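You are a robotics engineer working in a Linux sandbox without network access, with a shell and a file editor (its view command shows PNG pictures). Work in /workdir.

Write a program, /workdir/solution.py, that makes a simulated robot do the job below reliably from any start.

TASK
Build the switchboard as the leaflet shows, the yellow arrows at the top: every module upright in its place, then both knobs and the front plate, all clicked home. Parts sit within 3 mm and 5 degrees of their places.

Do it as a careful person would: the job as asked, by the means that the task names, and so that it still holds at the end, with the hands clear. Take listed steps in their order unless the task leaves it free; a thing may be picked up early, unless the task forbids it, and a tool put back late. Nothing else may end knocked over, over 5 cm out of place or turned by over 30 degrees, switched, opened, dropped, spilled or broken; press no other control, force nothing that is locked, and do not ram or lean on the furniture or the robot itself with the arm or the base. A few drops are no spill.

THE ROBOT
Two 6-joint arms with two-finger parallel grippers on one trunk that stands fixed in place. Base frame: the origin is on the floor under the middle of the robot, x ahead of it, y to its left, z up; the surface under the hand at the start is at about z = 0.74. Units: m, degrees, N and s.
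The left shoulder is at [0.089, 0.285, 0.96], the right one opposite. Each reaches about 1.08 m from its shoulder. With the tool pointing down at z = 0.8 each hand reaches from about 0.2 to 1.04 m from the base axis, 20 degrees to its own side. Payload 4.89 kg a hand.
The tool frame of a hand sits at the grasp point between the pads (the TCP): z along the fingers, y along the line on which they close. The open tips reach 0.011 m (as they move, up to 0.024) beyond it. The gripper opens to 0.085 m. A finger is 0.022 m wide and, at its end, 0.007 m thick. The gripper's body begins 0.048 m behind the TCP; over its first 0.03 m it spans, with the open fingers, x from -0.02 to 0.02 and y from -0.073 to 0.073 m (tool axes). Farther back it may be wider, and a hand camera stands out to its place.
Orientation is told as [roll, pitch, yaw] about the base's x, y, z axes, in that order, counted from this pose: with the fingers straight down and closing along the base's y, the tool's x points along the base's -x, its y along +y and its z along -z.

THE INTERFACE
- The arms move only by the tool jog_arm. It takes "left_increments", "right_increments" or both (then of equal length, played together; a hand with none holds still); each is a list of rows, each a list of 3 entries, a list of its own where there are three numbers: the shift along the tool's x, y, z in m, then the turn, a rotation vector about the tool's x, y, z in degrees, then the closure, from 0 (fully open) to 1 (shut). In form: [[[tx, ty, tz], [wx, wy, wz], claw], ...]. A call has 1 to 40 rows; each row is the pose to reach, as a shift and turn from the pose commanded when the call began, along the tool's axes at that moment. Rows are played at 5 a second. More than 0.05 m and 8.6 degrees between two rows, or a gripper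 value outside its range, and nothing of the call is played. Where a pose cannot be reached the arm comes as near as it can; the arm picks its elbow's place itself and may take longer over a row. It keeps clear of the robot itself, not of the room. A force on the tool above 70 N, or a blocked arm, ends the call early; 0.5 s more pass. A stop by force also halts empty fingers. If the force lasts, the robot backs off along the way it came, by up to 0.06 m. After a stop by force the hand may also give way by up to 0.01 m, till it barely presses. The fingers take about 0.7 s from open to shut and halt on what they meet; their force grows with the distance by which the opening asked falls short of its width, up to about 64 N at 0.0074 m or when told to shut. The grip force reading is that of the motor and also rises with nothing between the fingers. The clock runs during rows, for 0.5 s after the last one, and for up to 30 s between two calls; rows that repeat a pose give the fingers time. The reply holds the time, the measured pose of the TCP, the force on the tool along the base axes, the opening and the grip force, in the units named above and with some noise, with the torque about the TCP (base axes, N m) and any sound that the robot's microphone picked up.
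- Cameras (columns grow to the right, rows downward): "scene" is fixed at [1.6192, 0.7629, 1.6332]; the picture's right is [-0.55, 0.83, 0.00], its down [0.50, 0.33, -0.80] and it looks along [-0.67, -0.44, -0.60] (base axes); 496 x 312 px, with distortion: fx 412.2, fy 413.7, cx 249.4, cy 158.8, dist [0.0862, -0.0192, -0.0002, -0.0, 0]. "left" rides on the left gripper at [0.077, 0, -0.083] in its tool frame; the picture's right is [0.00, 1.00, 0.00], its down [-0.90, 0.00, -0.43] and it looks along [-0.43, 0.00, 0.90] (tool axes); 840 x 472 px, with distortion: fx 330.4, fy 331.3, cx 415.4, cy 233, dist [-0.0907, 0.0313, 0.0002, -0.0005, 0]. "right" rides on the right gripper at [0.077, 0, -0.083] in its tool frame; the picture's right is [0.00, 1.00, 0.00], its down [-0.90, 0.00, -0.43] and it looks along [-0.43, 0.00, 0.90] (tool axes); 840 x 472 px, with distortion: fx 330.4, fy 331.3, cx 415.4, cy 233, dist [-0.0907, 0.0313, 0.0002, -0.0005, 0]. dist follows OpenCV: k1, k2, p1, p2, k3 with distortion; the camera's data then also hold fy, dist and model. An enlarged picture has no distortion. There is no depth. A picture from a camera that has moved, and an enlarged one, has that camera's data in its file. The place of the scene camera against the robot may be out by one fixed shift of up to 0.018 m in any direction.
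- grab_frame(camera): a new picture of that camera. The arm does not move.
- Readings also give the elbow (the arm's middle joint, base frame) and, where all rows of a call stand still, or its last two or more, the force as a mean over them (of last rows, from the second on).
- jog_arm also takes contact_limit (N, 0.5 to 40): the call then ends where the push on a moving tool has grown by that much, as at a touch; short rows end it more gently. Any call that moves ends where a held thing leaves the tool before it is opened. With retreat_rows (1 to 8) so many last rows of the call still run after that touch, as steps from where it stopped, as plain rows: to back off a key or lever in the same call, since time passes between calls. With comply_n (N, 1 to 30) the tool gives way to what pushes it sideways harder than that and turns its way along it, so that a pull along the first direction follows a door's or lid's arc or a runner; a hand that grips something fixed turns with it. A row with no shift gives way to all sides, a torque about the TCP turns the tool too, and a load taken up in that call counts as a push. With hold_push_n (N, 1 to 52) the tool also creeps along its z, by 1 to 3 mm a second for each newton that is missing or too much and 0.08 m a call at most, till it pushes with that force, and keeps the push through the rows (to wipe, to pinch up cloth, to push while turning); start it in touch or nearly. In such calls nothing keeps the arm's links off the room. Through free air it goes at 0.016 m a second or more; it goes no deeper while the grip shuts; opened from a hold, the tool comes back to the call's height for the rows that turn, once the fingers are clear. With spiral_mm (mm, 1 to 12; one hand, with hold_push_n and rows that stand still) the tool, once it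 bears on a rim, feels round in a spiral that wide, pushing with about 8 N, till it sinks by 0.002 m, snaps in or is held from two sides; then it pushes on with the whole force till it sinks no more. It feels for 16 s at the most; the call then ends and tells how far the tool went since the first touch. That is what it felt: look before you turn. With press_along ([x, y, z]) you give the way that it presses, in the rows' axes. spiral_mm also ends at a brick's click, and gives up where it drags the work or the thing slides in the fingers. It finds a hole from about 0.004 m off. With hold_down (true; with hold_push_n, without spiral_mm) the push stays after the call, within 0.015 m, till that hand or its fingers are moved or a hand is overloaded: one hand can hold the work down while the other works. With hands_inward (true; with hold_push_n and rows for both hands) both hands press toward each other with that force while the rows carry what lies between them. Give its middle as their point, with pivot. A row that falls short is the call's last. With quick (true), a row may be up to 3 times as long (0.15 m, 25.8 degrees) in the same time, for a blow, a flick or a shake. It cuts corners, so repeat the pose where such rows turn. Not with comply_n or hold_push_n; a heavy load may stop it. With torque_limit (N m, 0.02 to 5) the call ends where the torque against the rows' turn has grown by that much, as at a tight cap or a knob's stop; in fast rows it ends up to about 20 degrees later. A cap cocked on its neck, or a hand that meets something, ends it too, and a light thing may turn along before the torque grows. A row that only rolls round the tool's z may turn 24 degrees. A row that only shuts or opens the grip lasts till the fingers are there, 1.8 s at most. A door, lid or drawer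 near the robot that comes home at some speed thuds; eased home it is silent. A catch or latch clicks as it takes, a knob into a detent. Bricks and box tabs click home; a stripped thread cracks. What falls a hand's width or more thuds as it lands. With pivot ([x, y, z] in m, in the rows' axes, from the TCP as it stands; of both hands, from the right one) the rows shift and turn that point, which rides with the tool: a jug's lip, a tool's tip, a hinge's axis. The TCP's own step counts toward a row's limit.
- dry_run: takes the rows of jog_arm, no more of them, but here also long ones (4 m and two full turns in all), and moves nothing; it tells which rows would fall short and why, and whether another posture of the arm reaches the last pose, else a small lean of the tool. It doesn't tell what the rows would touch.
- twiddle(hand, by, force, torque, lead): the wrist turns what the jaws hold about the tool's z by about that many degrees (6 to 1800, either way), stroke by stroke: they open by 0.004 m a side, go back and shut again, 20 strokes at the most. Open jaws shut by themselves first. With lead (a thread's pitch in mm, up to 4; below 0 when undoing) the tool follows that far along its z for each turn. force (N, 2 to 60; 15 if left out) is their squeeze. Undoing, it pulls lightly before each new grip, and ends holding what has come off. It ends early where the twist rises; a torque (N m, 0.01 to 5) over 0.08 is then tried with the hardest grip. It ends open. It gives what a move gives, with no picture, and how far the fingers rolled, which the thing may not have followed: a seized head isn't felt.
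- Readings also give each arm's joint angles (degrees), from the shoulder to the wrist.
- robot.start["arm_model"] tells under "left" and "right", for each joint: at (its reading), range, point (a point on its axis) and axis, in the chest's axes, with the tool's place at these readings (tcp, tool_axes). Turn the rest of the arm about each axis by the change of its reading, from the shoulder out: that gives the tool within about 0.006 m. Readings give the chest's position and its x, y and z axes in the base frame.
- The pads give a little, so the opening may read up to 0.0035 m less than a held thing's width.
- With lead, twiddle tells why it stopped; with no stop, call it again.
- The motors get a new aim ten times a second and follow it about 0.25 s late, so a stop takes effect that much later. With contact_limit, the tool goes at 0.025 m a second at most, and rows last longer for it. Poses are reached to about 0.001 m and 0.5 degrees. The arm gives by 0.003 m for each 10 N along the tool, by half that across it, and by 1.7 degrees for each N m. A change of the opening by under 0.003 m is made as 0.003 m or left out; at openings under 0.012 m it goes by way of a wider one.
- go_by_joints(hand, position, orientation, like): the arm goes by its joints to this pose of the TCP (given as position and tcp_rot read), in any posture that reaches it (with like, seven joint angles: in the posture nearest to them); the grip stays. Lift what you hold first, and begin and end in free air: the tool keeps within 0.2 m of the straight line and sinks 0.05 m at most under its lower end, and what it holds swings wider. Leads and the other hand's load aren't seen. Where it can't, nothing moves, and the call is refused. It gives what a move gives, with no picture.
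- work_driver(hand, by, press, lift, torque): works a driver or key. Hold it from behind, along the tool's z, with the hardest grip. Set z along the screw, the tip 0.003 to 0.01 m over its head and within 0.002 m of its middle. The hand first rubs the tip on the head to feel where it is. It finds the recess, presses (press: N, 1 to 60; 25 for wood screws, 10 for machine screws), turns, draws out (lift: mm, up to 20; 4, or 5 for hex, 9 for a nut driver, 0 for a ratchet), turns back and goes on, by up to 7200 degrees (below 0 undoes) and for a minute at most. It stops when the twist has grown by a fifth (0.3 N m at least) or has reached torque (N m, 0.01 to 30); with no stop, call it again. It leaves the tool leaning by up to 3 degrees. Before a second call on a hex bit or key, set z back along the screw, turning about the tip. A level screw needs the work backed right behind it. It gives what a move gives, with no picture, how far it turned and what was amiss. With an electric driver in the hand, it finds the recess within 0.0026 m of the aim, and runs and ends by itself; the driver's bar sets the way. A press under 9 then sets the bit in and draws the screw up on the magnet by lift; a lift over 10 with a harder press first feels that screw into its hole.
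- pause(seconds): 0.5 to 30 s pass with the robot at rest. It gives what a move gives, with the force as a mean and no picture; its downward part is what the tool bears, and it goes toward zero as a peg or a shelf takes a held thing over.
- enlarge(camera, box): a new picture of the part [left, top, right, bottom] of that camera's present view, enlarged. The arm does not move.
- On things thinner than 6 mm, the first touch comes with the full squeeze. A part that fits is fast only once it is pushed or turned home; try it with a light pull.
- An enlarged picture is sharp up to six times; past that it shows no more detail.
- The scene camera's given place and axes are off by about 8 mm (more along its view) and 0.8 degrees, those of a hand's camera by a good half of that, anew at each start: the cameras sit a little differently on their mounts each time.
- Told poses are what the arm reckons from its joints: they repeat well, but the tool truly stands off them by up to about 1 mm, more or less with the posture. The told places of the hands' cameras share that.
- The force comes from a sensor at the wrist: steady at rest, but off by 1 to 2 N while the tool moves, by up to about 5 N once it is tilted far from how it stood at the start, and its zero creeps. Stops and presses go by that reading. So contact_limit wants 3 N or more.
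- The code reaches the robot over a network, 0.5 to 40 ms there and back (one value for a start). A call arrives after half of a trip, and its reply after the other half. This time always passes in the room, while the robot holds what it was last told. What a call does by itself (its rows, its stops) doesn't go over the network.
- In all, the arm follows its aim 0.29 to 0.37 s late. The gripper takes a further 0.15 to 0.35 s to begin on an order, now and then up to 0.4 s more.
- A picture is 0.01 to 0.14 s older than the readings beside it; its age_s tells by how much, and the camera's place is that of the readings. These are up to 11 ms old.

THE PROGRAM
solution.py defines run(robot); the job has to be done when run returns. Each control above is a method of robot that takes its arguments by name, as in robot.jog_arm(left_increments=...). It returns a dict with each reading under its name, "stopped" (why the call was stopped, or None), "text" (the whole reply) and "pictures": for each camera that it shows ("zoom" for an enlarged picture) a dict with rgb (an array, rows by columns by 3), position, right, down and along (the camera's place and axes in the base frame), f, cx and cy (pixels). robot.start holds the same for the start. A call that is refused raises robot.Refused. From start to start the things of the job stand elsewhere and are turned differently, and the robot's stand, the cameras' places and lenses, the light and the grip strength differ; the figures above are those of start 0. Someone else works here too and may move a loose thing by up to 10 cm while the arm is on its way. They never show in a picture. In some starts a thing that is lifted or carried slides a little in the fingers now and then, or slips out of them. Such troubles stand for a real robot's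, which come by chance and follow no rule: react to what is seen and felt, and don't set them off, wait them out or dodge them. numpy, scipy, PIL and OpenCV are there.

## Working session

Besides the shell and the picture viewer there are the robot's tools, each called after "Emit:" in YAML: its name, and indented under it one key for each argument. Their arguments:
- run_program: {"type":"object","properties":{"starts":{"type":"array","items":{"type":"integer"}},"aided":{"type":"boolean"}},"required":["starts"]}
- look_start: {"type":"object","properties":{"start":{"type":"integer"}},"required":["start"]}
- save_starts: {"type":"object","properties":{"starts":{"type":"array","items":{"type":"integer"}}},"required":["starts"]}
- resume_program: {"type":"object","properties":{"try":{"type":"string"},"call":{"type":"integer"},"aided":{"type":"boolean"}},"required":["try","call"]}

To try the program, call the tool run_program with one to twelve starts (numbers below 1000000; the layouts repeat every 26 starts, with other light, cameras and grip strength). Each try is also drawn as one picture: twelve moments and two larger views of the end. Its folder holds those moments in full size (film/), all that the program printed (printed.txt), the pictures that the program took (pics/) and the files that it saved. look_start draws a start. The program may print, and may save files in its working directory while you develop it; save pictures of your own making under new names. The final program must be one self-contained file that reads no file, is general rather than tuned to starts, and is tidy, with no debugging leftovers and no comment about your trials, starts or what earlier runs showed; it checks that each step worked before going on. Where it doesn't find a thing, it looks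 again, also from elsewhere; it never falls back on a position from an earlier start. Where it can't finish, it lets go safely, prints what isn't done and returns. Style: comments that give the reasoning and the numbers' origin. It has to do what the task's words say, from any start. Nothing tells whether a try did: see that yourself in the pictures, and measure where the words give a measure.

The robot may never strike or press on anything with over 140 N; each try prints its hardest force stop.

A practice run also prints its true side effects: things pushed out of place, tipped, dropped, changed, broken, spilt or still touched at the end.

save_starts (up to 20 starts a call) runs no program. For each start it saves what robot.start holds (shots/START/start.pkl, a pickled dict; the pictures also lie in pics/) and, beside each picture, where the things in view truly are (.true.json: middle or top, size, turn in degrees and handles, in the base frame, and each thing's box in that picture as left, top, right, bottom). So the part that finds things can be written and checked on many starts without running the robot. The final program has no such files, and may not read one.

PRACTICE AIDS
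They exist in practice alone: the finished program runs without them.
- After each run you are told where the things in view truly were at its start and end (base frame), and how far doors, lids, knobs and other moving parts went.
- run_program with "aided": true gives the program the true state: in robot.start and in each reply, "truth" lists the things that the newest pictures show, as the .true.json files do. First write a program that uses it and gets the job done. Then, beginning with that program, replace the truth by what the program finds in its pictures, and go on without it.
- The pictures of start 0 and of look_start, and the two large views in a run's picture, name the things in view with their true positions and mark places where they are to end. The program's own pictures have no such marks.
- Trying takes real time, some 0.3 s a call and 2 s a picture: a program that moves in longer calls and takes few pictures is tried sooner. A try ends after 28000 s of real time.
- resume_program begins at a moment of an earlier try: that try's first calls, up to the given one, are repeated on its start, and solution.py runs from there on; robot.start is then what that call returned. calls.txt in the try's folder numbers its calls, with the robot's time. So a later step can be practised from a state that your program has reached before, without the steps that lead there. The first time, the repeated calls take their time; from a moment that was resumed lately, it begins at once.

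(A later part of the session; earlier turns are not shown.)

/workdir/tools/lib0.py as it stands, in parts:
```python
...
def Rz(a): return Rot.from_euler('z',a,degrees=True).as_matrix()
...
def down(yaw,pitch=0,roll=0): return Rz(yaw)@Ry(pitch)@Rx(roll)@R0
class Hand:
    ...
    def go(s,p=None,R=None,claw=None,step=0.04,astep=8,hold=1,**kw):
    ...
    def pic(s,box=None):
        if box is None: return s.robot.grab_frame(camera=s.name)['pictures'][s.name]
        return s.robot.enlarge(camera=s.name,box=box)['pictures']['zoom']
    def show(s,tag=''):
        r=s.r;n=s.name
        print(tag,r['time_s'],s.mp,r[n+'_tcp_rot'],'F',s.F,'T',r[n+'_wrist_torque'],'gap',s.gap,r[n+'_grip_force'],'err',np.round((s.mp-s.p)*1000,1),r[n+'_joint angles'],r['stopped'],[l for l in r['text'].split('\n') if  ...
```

View /workdir/view/a.png

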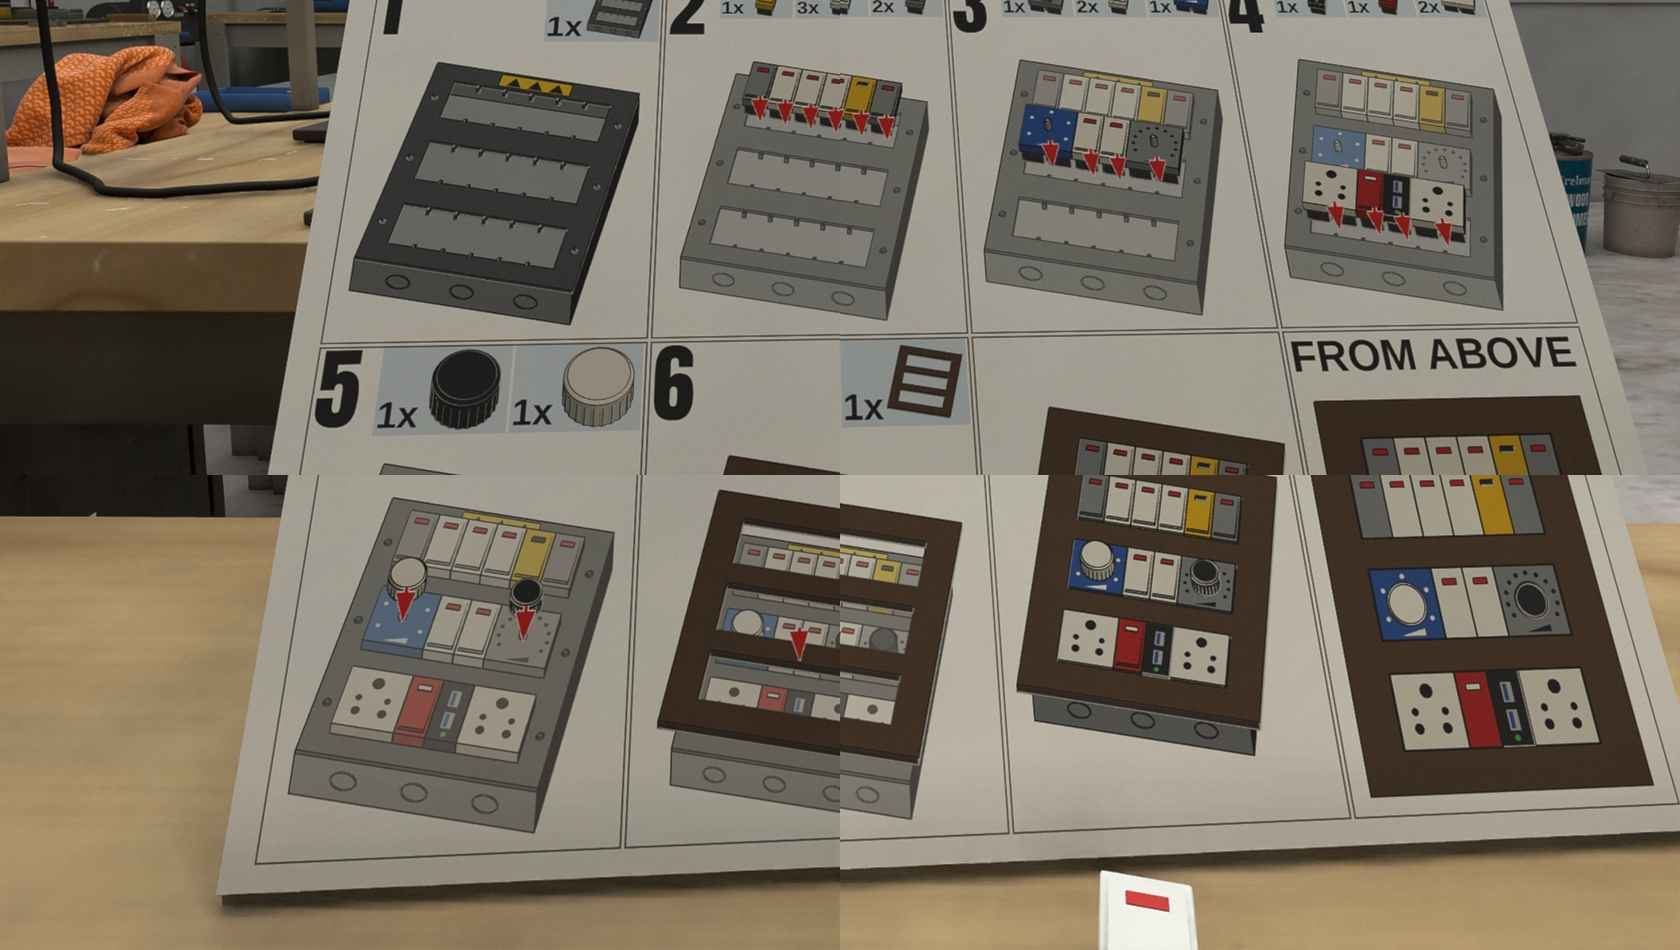

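View /workdir/view/b.png

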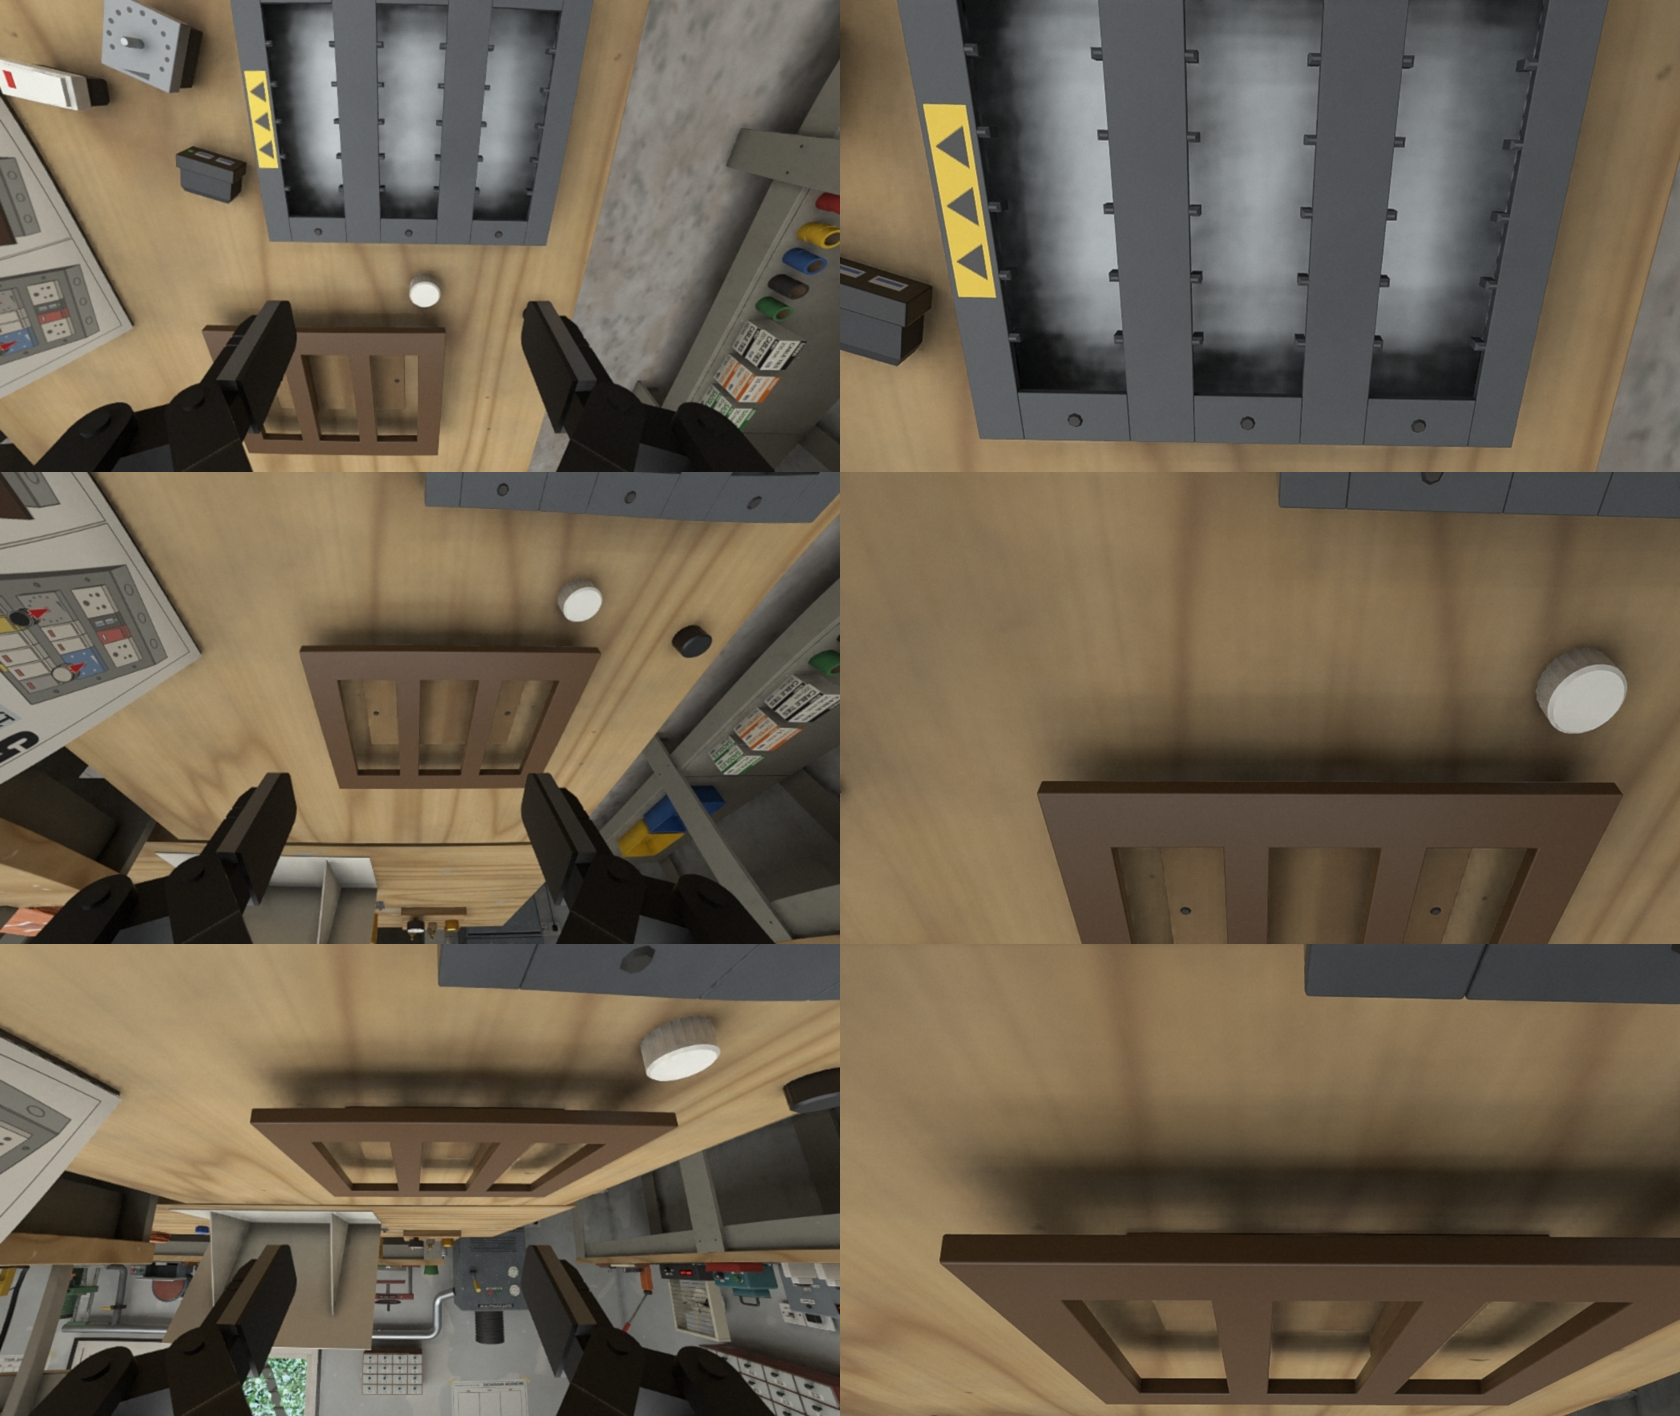

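```bash
cd /workdir; cat > tools/kin.py <<'EOF'
import numpy as np,pickle,json
from scipy.spatial.transform import Rotation as Rot
import sys; sys.path.insert(0,'tools')
from lib0 import *
def rodr(ax,a):
    K=np.array([[0,-ax[2],ax[1]],[ax[2],0,-ax[0]],[-ax[1],ax[0],0]]); return np.eye(3)+np.sin(a)*K+(1-np.cos(a))*K@K
class Kin:
    def __init__(s,st,side):
        m=st['arm_model'][side]; c=np.array(st['chest position']); A=np.array(st['chest axes']).T
        k=[0,1,3,4,5,6]
        s.q0=np.array(m['at'])[k]; s.rng=np.array(m['range'])[k]
        s.P=np.array(m['point'])[k]@A.T+c; s.A=np.array(m['axis'])[k]@A.T; s.A/=np.linalg.norm(s.A,axis=1)[:,None]
        s.t=A@m['tcp']+c; s.R=A@np.array(m['tool_axes']).T
    def fk(s,q):
        R=np.eye(3);t=np.zeros(3);P=[];A=[]
        for i in range(6):
            P.append(R@s.P[i]+t);A.append(R@s.A[i])
            Q=rodr(s.A[i],np.radians(q[i]-s.q0[i])); t=t+R@(s.P[i]-Q@s.P[i]); R=R@Q
        return R@s.t+t,R@s.R,np.array(P),np.array(A)
    def ik(s,p,R,q=None):
        q=s.q0.copy() if q is None else q.copy()
        for it in range(60):
            t,Rc,P,A=s.fk(q)
            e=np.r_[p-t,0.3*Rot.from_matrix(R@Rc.T).as_rotvec()]
            if np.linalg.norm(e)<1e-5: return q
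            J=np.vstack([np.cross(A,t-P).T,0.3*A.T])
            d=J.T@np.linalg.solve(J@J.T+1e-5*np.eye(6),e)
            d*=min(1,0.4/np.abs(d).max()); q+=np.degrees(d); q[2]=max(q[2],2)
        return None
if __name__=='__main__':
  for s in range(26):
    st=pickle.load(open(f'shots/{s}/start.pkl','rb'))
    b=[t for t in json.load(open(f'shots/{s}/pics/000_scene.true.json'))['things'] if 'box' in t['name']][0]
    K=Kin(st,'left'); K2=Kin(st,'right')
    out=[]
    for row in (1,0,-1):
        for col in (-2.5,0,2.5):
            p=np.array(b['centre'])+Rz(b['yaw'])@[col*0.0225,row*0.062,0.04]
            best=None
            for tilt in [0,5,-5,10,-10,15,-15,20,-20,25,-25,30,-30,40,-40]:
                q=K.ik(p,down(b['yaw']+180,tilt))
                if q is not None and q[2]>12: best=tilt;break
            out.append(best)
    print(s,b['centre'][:2],b['yaw'],out)
  print(K.P,K.A,K.t)
EOF
python3 tools/kin.py
```

```text
0 [0.863, 0.237] 179.0 [0, 0, 0, 0, 0, 0, 0, 0, 0]
1 [0.86, 0.078] -170.0 [-10, 0, 0, 0, 0, 0, 0, 0, 0]
2 [0.804, 0.195] -177.0 [0, 0, 0, 0, 0, 0, 0, 0, 0]
3 [0.805, 0.212] 179.0 [0, 0, 0, 0, 0, 0, 0, 0, 0]
4 [0.82, 0.233] -178.0 [0, 0, 0, 0, 0, 0, 0, 0, 0]
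5 [0.819, 0.32] -136.0 [0, 0, 0, 0, 0, 0, 0, 0, 0]
6 [0.819, 0.084] -171.0 [0, 0, 0, 0, 0, 0, 0, 0, 0]
7 [0.804, 0.046] 178.0 [0, 0, 0, 0, 0, 0, 0, 0, 0]
8 [0.84, 0.177] -175.0 [0, 0, 0, 0, 0, 0, 0, 0, 0]
9 [0.843, 0.249] -179.0 [0, 0, 0, 0, 0, 0, 0, 0, 0]
10 [0.857, 0.153] 96.0 [0, 0, 0, 0, 0, 0, -5, 0, 0]
11 [0.847, 0.334] -49.0 [0, 0, 0, 0, 0, 0, 0, 0, 0]
12 [0.873, 0.249] 179.0 [0, 0, 0, 0, 0, 0, 0, 0, 0]
13 [0.8, 0.051] 180.0 [0, 0, 0, 0, 0, 0, 0, 0, 0]
14 [0.86, 0.133] 169.0 [0, 0, 0, 0, 0, 0, 0, 0, 0]
15 [0.861, 0.139] 96.0 [0, 0, 0, 0, 0, 0, -10, 0, 0]
16 [0.833, 0.211] 180.0 [0, 0, 0, 0, 0, 0, 0, 0, 0]
17 [0.872, 0.323] 47.0 [0, 0, 0, 0, 0, 0, 0, 0, 0]
18 [0.841, 0.164] -162.0 [0, 0, 0, 0, 0, 0, 0, 0, 0]
19 [0.845, 0.045] -85.0 [0, 5, 20, 0, 0, 0, 0, 0, 0]
20 [0.843, 0.093] 77.0 [0, 0, 0, 0, 0, 0, -5, 0, 0]
21 [0.886, 0.282] -137.0 [-5, 0, 0, 0, 0, 0, 0, 0, 0]
22 [0.852, 0.049] -80.0 [0, 5, 20, 0, 0, 0, 0, 0, 0]
23 [0.831, 0.123] -97.0 [0, 0, 0, 0, 0, 0, 0, 0, 0]
24 [0.833, 0.082] 87.0 [0, 0, 0, 0, 0, 0, -5, 0, 0]
25 [0.834, 0.258] 95.0 [0, 0, 0, 0, 0, 0, 0, 0, 0]
[[0.0599 0.42   0.96  ]
 [0.1144 0.2932 0.96  ]
 [0.1188 0.4377 1.3806]
 [0.4734 0.5902 1.3122]
 [0.5236 0.4736 1.3122]
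 [0.6154 0.5131 1.2121]] [[ 0.00000000e+00  0.00000000e+00 -1.00000000e+00]
 [-3.95113835e-01  9.18632166e-01  0.00000000e+00]
 [-3.95113835e-01  9.18632166e-01  0.00000000e+00]
 [ 3.95113835e-01 -9.18632166e-01  0.00000000e+00]
 [ 9.18632093e-01  3.95113804e-01 -4.00013975e-04]
 [ 4.99999935e-04 -9.99999870e-05  9.99999870e-01]] [0.6153 0.5131 1.0701]
```

```bash
cd /workdir; cat > tools/leaf.py <<'EOF'
import pickle,numpy as np,cv2
tiles=[]
for s in range(26):
    im=pickle.load(open(f'shots/{s}/start.pkl','rb'))['pictures']['right']['rgb'][:,:,::-1].copy()
    f=cv2.GaussianBlur(im,(0,0),1).astype(float)
    m=((f.max(2)<85)&(f[...,2]>f[...,0]*1.3)&(f[...,2]>35)).astype(np.uint8)
    m[:,:280]=0;m[:,600:]=0
    m=cv2.morphologyEx(m,cv2.MORPH_CLOSE,np.ones((5,5)))
    n,l,st,c=cv2.connectedComponentsWithStats(m)
    ok=[i for i in range(1,n) if st[i,4]>350]
    i=min(ok,key=lambda i:c[i][1]) if ok else 0
    x,y=c[i]
    t=cv2.getRectSubPix(im,(80,110),(x,y))
    t=cv2.resize(np.rot90(t).copy(),None,fx=2.5,fy=3,interpolation=cv2.INTER_CUBIC)[::-1,::-1].copy()
    cv2.putText(t,str(s),(5,25),0,0.8,(0,255,255),2)
    tiles.append(t)
while len(tiles)%6: tiles.append(t*0)
cv2.imwrite('view/a.png',np.vstack([np.hstack(tiles[i:i+6]) for i in range(0,len(tiles),6)])[::-1,::-1])
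EOF
python3 tools/leaf.py
```

```text
(no output)
```

View /workdir/view/a.png

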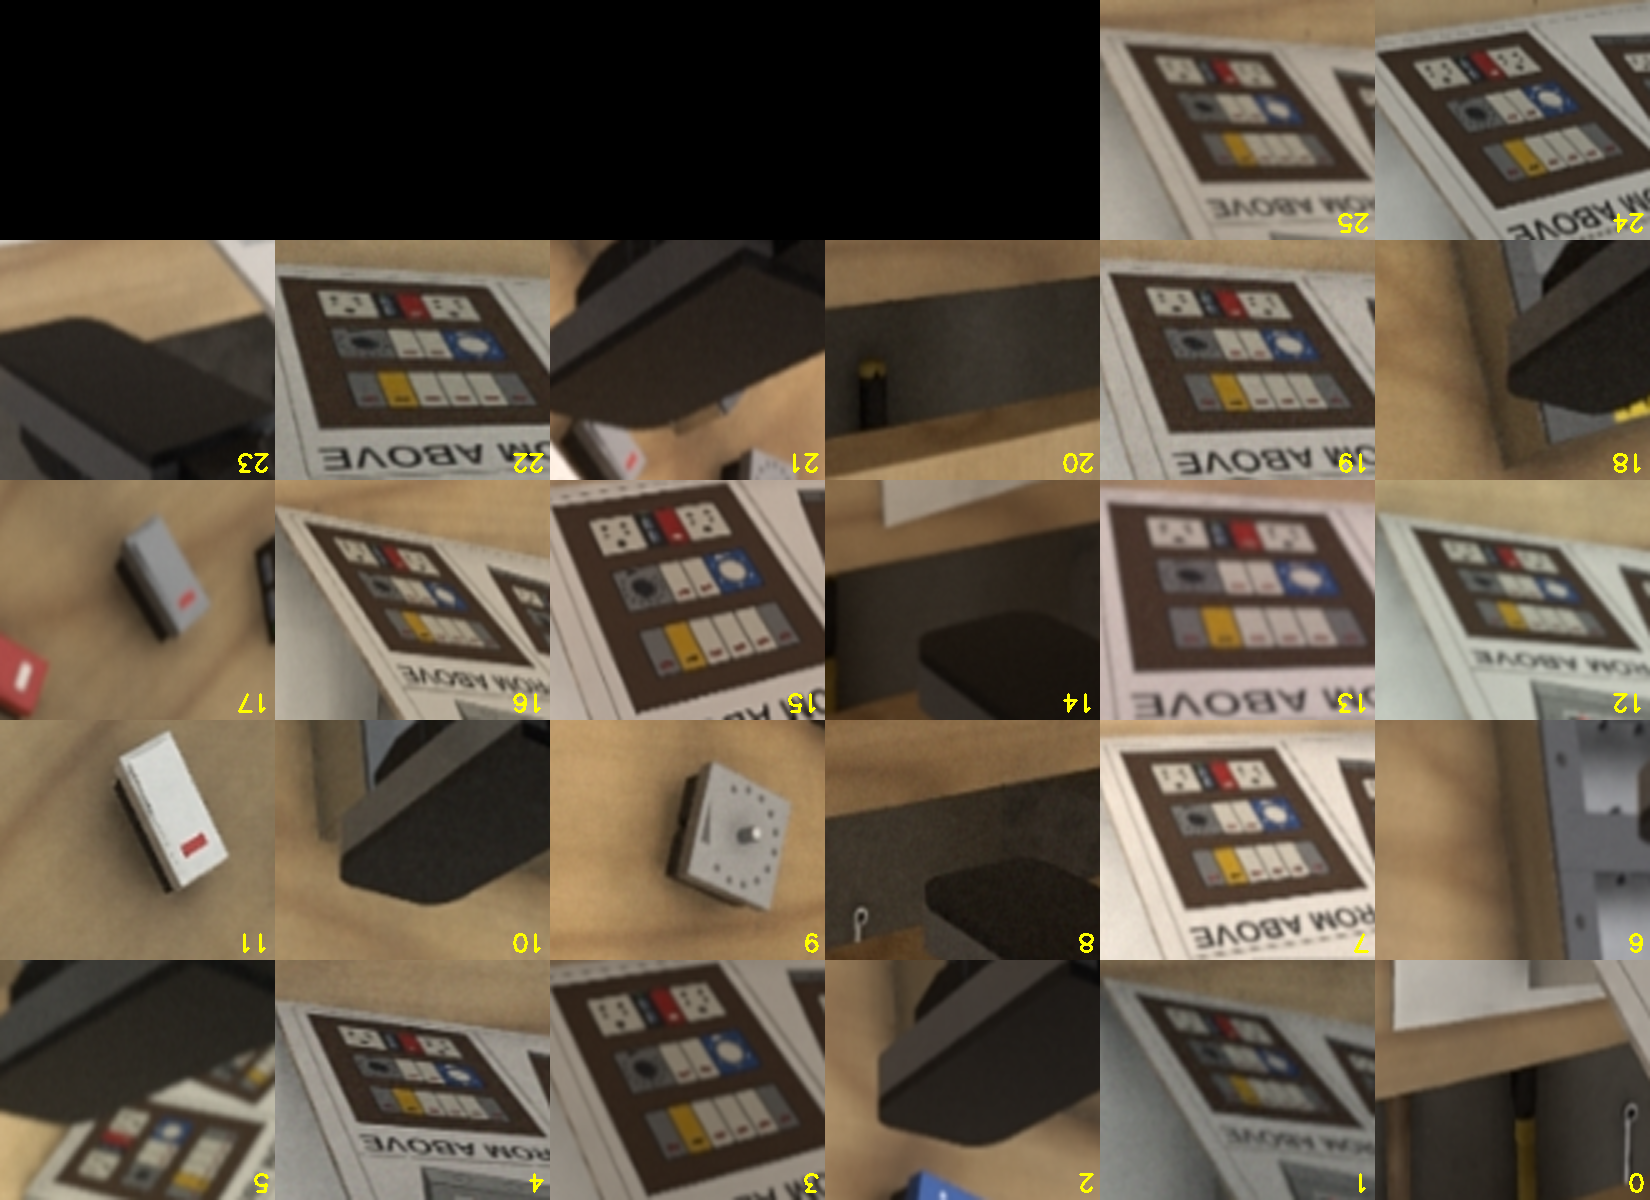

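```bash
cd /workdir; cat >> tools/lib0.py <<'EOF'
CAM_T=np.array([0.077,0,-0.083])
a_=np.radians(25.46)
CAM_R=np.array([[0,1,0],[-np.cos(a_),0,-np.sin(a_)],[-np.sin(a_),0,np.cos(a_)]]).T
def look_pose(target,d,yaw,pitch=0,roll=0,ang=10):
    R=down(yaw,pitch,roll)
    v=np.array([-np.sin(np.radians(ang)),0,np.cos(np.radians(ang))])
    return np.array(target)-R@(CAM_T+d*v),R
def goyaw(H,p,yaw,pitch=0,roll=0,z=None):
    y0=getattr(H,'yaw',0)
    n=max(1,int(np.ceil(abs(yaw-y0)/100)))
    p0=H.p.copy()
    for k in range(1,n+1):
        q=p0+(p-p0)*k/n
        if k<n: q[2]=max(p0[2],p[2])
        H.go(q,down(y0+(yaw-y0)*k/n,pitch*(k==n),roll*(k==n)),hold=2 if k==n else 0)
    H.yaw=yaw
EOF
cat > tools/e2.py <<'EOF'
def run(robot):
    L=Hand(robot,'left'); Rr=Hand(robot,'right')
    Rr.go([0.35,-0.45,1.15])
    D=[]
    def shot(tag,t,d,yaw,pitch=0,roll=0,w=245,ang=10):
        p,R=look_pose(t,d,yaw,pitch,roll,ang)
        goyaw(L,p,yaw,pitch,roll)
        if np.linalg.norm(L.mp-p)>0.002: L.show(tag)
        row=233+331*np.tan(np.radians(ang-25.46)); h=w*472/840
        top=max(0,row-h)
        z=L.pic([int(415-w),int(top),int(415+w),int(top+2*h)])
        D.append(dict(tag=tag,pic=z,p=L.mp,R=L.mR))
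    B=[0.805,0.212,0.786]
    for yaw,pitch,roll,d in [(0,0,0,.27),(0,-25,0,.27),(0,10,25,.27),(0,10,-25,.27),(-60,0,0,.22),(-90,-20,0,.25),(-120,0,0,.25),(60,0,0,.22),(90,-20,0,.25),(130,0,0,.25)]:
        shot('box',B,d,yaw,pitch,roll)
    for t in [[0.76,0.15,0.786],[0.85,0.27,0.786]]:
        shot('boxz',t,.16,90,0,0,110); shot('boxz',t,.16,0,-20,0,110)
    for tag,t,yaw in [('fan',[0.605,0.294,0.765],51),('light',[0.579,0.16,0.76],-28),('power',[0.477,0.222,0.76],-33),('bell',[0.407,0.047,0.751],41),('twoL',[0.386,0.169,0.751],-44),('five',[0.546,-0.032,0.76],11),('dim',[0.756,0.039,0.765],-25),('usb',[0.849,0.052,0.751],-18)]:
        if tag in('five','dim','usb'):
            vs=[(0,5),(0,-40),(-90,-35)]
        else: vs=[(0,5),(0,-40),(90,-40),(-90,-40)]
        for dy,pitch in vs:
            shot(tag,t,.19 if pitch<0 else .17,yaw+dy,pitch,0,90)
    L.go([0.8,0.2,0.95])
    for tag,t in [('wk',[0.959,0.225,0.75]),('bk',[0.994,0.337,0.75])]:
        shot(tag,t,.19,0,-10,0,70); shot(tag,t,.19,-30,-40,0,70)
    P=[1.13,0.1,0.77]
    for yaw,pitch,d in [(0,-25,.3),(-40,-35,.3),(-70,-40,.3),(0,-45,.3)]:
        shot('plate',P,d,yaw,pitch)
    L.go([0.8,0.3,1.0],down(0)); L.yaw=0
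    Lf=[0.84,-0.15,0.87]
    for yaw,pitch,d in [(-90,-45,.42),(-60,-35,.42),(-110,-25,.42)]:
        shot('leaf',Lf,d,yaw,pitch)
    L.go([0.6,0.3,1.0],down(0)); L.yaw=0
    for c in (0,0.4,0.7,1):
        L.go(claw=c,hold=4); L.show('claw')
        D.append(dict(tag='fing',pic=L.pic(),p=L.mp,R=L.mR,gap=L.gap))
    D.append(dict(tag='scene',pic=robot.enlarge(camera='scene',box=[330,0,496,104])['pictures']['zoom']))
    pickle.dump(D,open('D.pkl','wb'))
EOF
cat tools/lib0.py tools/e2.py > solution.py
```

```text
(no output)
```

Emit:
run_program:
  starts: [3]

```text
start 3: the program ran to its end; ended at 193 s after 130 calls; force stops 0; side effects: none; picture: runs/007_start3/film.png
truly, at the start (base frame, m): switchboard box middle [0.805, 0.212, 0.763], turned 179.0 degrees; two-way switch middle [0.649, 0.194, 0.758], turned -153.0 degrees; light switch middle [0.675, 0.284, 0.758], turned 160.0 degrees; light switch middle [0.479, 0.069, 0.758], turned -164.0 degrees; light switch middle [0.78, -0.038, 0.758], turned 167.0 degrees; bell push middle [0.407, 0.047, 0.751], turned 41.0 degrees; two-way switch middle [0.386, 0.169, 0.751], turned -44.0 degrees; fan regulator middle [0.605, 0.294, 0.762], turned -129.0 degrees; light switch middle [0.579, 0.16, 0.758], turned 152.0 degrees; light switch middle [0.524, 0.334, 0.758], turned -168.0 degrees; light dimmer middle [0.756, 0.039, 0.762], turned 65.0 degrees; five-pin insert middle [0.438, 0.315, 0.756], turned -73.0 degrees; power switch middle [0.477, 0.222, 0.758], turned 147.0 degrees; phone charger insert middle [0.849, 0.052, 0.75], turned -18.0 degrees; five-pin insert middle [0.546, -0.032, 0.756], turned -79.0 degrees; white fan knob middle [0.959, 0.225, 0.748], turned -82.0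 degrees
truly, at the end (base frame, m): switchboard box middle [0.803, 0.225, 0.763], turned 177.0 degrees; two-way switch middle [0.649, 0.194, 0.758], turned -153.0 degrees; light switch middle [0.675, 0.284, 0.758], turned 160.0 degrees; light switch middle [0.479, 0.069, 0.758], turned -164.0 degrees; light switch middle [0.821, -0.054, 0.751], turned 147.0 degrees; bell push middle [0.407, 0.047, 0.751], turned 41.0 degrees; two-way switch middle [0.386, 0.169, 0.751], turned -44.0 degrees; fan regulator middle [0.605, 0.294, 0.762], turned -129.0 degrees; light switch middle [0.579, 0.16, 0.758], turned 152.0 degrees; light switch middle [0.524, 0.334, 0.758], turned -168.0 degrees; light dimmer middle [0.813, 0.098, 0.762], turned 87.0 degrees; five-pin insert middle [0.438, 0.315, 0.756], turned -73.0 degrees; power switch middle [0.477, 0.222, 0.758], turned 147.0 degrees; phone charger insert middle [0.86, 0.051, 0.75], turned -1.0 degrees; five-pin insert middle [0.51, -0.126, 0.756], turned -47.0 degrees; white fan knob middle [0.959, 0.225, 0.748], turned -82.0 degrees
06] gap 0.0852 0.1 err [16.4 -2.4 -9.6] [-4.9, 56.0, 0.0, 70.3, 160.2, 59.7, -33.8] None []
bk 160.4 [1.0361 0.3101 0.8467] [-4.8, -16.2, -11.0] F [ 0.2 -0.2 -0.6] T [0.03, 0.0, 0.02] gap 0.0852 0.0 err [ 16.8 -26.9 -13.5] [-3.6, 80.4, 0.0, 6.3, 101.3, 81.3, -14.1] None []
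bk 162.7 [0.9866 0.3373 0.8385] [-0.8, -47.7, -41.6] F [ 0.9 -1.2 -0.8] T [0.06, 0.01, 0.04] gap 0.0852 0.1 err [ 21.4 -16.3 -19.5] [-12.5, 61.3, 0.0, 62.1, 155.5, 52.6, -43.4] None []
plate 165.3 [1.0176 0.0813 0.9819] [-5.0, -31.0, -10.0] F [ 1.1 -0.5 -1.2] T [0.03, 0.01, 0.01] gap 0.0852 0.2 err [-45.2 -18.7   8.8] [10.8, 72.2, 0.0, 10.8, 114.1, 85.4, 0.7] None []
plate 167.6 [1.0229 0.1458 0.9622] [0.5, -42.6, -52.5] F [ 0.6 -1.1 -1. ] T [0.05, -0.03, 0.03] gap 0.0852 0.2 err [-29.4 -19.4   3.9] [0.8, 65.8, 0.0, 30.7, 126.5, 58.2, -42.9] None []
plate 168.6 [1.0407 0.1599 0.9577] [2.4, -44.2, -65.5] F [ 0.3 -0.5 -1.5] T [-0.05, -0.06, 0.02] gap 0.0852 0.0 err [-49.1 -50.5   9. ] [-1.5, 80.2, 0.0, 1.1, 104.8, 51.4, -57.7] None []
plate 171.5 [0.961  0.0393 0.9491] [-5.3, -47.9, 9.9] F [ 1.5 -1.3 -0.5] T [0.1, 0.05, 0.13] gap 0.0852 0.0 err [-36.4 -60.7  11.3] [19.0, 60.4, 0.0, 49.2, 155.6, 106.0, 19.7] None []
leaf 177.6 [0.797  0.0127 1.1101] [4.9, -48.5, -87.4] F [ 0.2 -0.5 -0.8] T [-0.03, -0.01, -0.01] gap 0.0852 0.1 err [-43.  -68.2   3.4] [7.4, 36.0, 0.0, 63.6, 117.5, 43.9, -70.0] None []
leaf 179.4 [ 0.709  -0.0647  1.1457] [1.5, -39.8, -54.7] F [ 0.8 -0.6 -1. ] T [0.02, 0.04, -0.01] gap 0.0852 0.1 err [-37.8 -76.    2.5] [21.5, 25.3, 0.0, 75.1, 136.0, 70.8, -26.5] None []
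leaf 181.5 [ 0.81   -0.0758  1.1723] [5.2, -30.8, -92.6] F [ 0.1 -0.2 -0.5] T [0.0, 0.0, 0.02] gap 0.0852 0.0 err [-76.5 -53.6   0.9] [17.5, 59.4, 0.0, 3.4, 77.1, 62.0, -70.1] None []
claw 186.9 [0.4467 0.1091 0.9522] [-6.9, -1.9, 20.1] F [ 0.4 -0.2 -0.2] T [0.04, 0.04, 0.01] gap 0.0852 0.0 err [-153.3 -190.9  -47.8] [21.1, 1.7, 0.0, 119.5, 127.2, 86.1, 41.3] None []
claw 189.1 [0.4467 0.1091 0.9522] [-6.9, -1.9, 20.1] F [ 0.2 -0.1  0.1] T [0.02, 0.02, 0.02] gap 0.0512 0.1 err [-153.3 -190.9  -47.8] [21.1, 1.7, 0.0, 119.5, 127.2, 86.1, 41.3] None []
claw 191.4 [0.4467 0.1091 0.9522] [-6.9, -1.9, 20.1] F [0.3 0.  0. ] T [0.01, 0.03, 0.01] gap 0.0252 0.0 err [-153.3 -190.9  -47.8] [21.1, 1.7, 0.0, 119.5, 127.2, 86.1, 41.3] None []
claw 193.4 [0.4467 0.1091 0.9522] [-6.9, -1.9, 20.1] F [ 0.4 -0.1 -0.2] T [0.02, 0.04, 0.02] gap 0.0 36.3 err [-153.3 -190.9  -47.8] [21.1, 1.7, 0.0, 119.5, 127.2, 86.1, 41.3] None []
```

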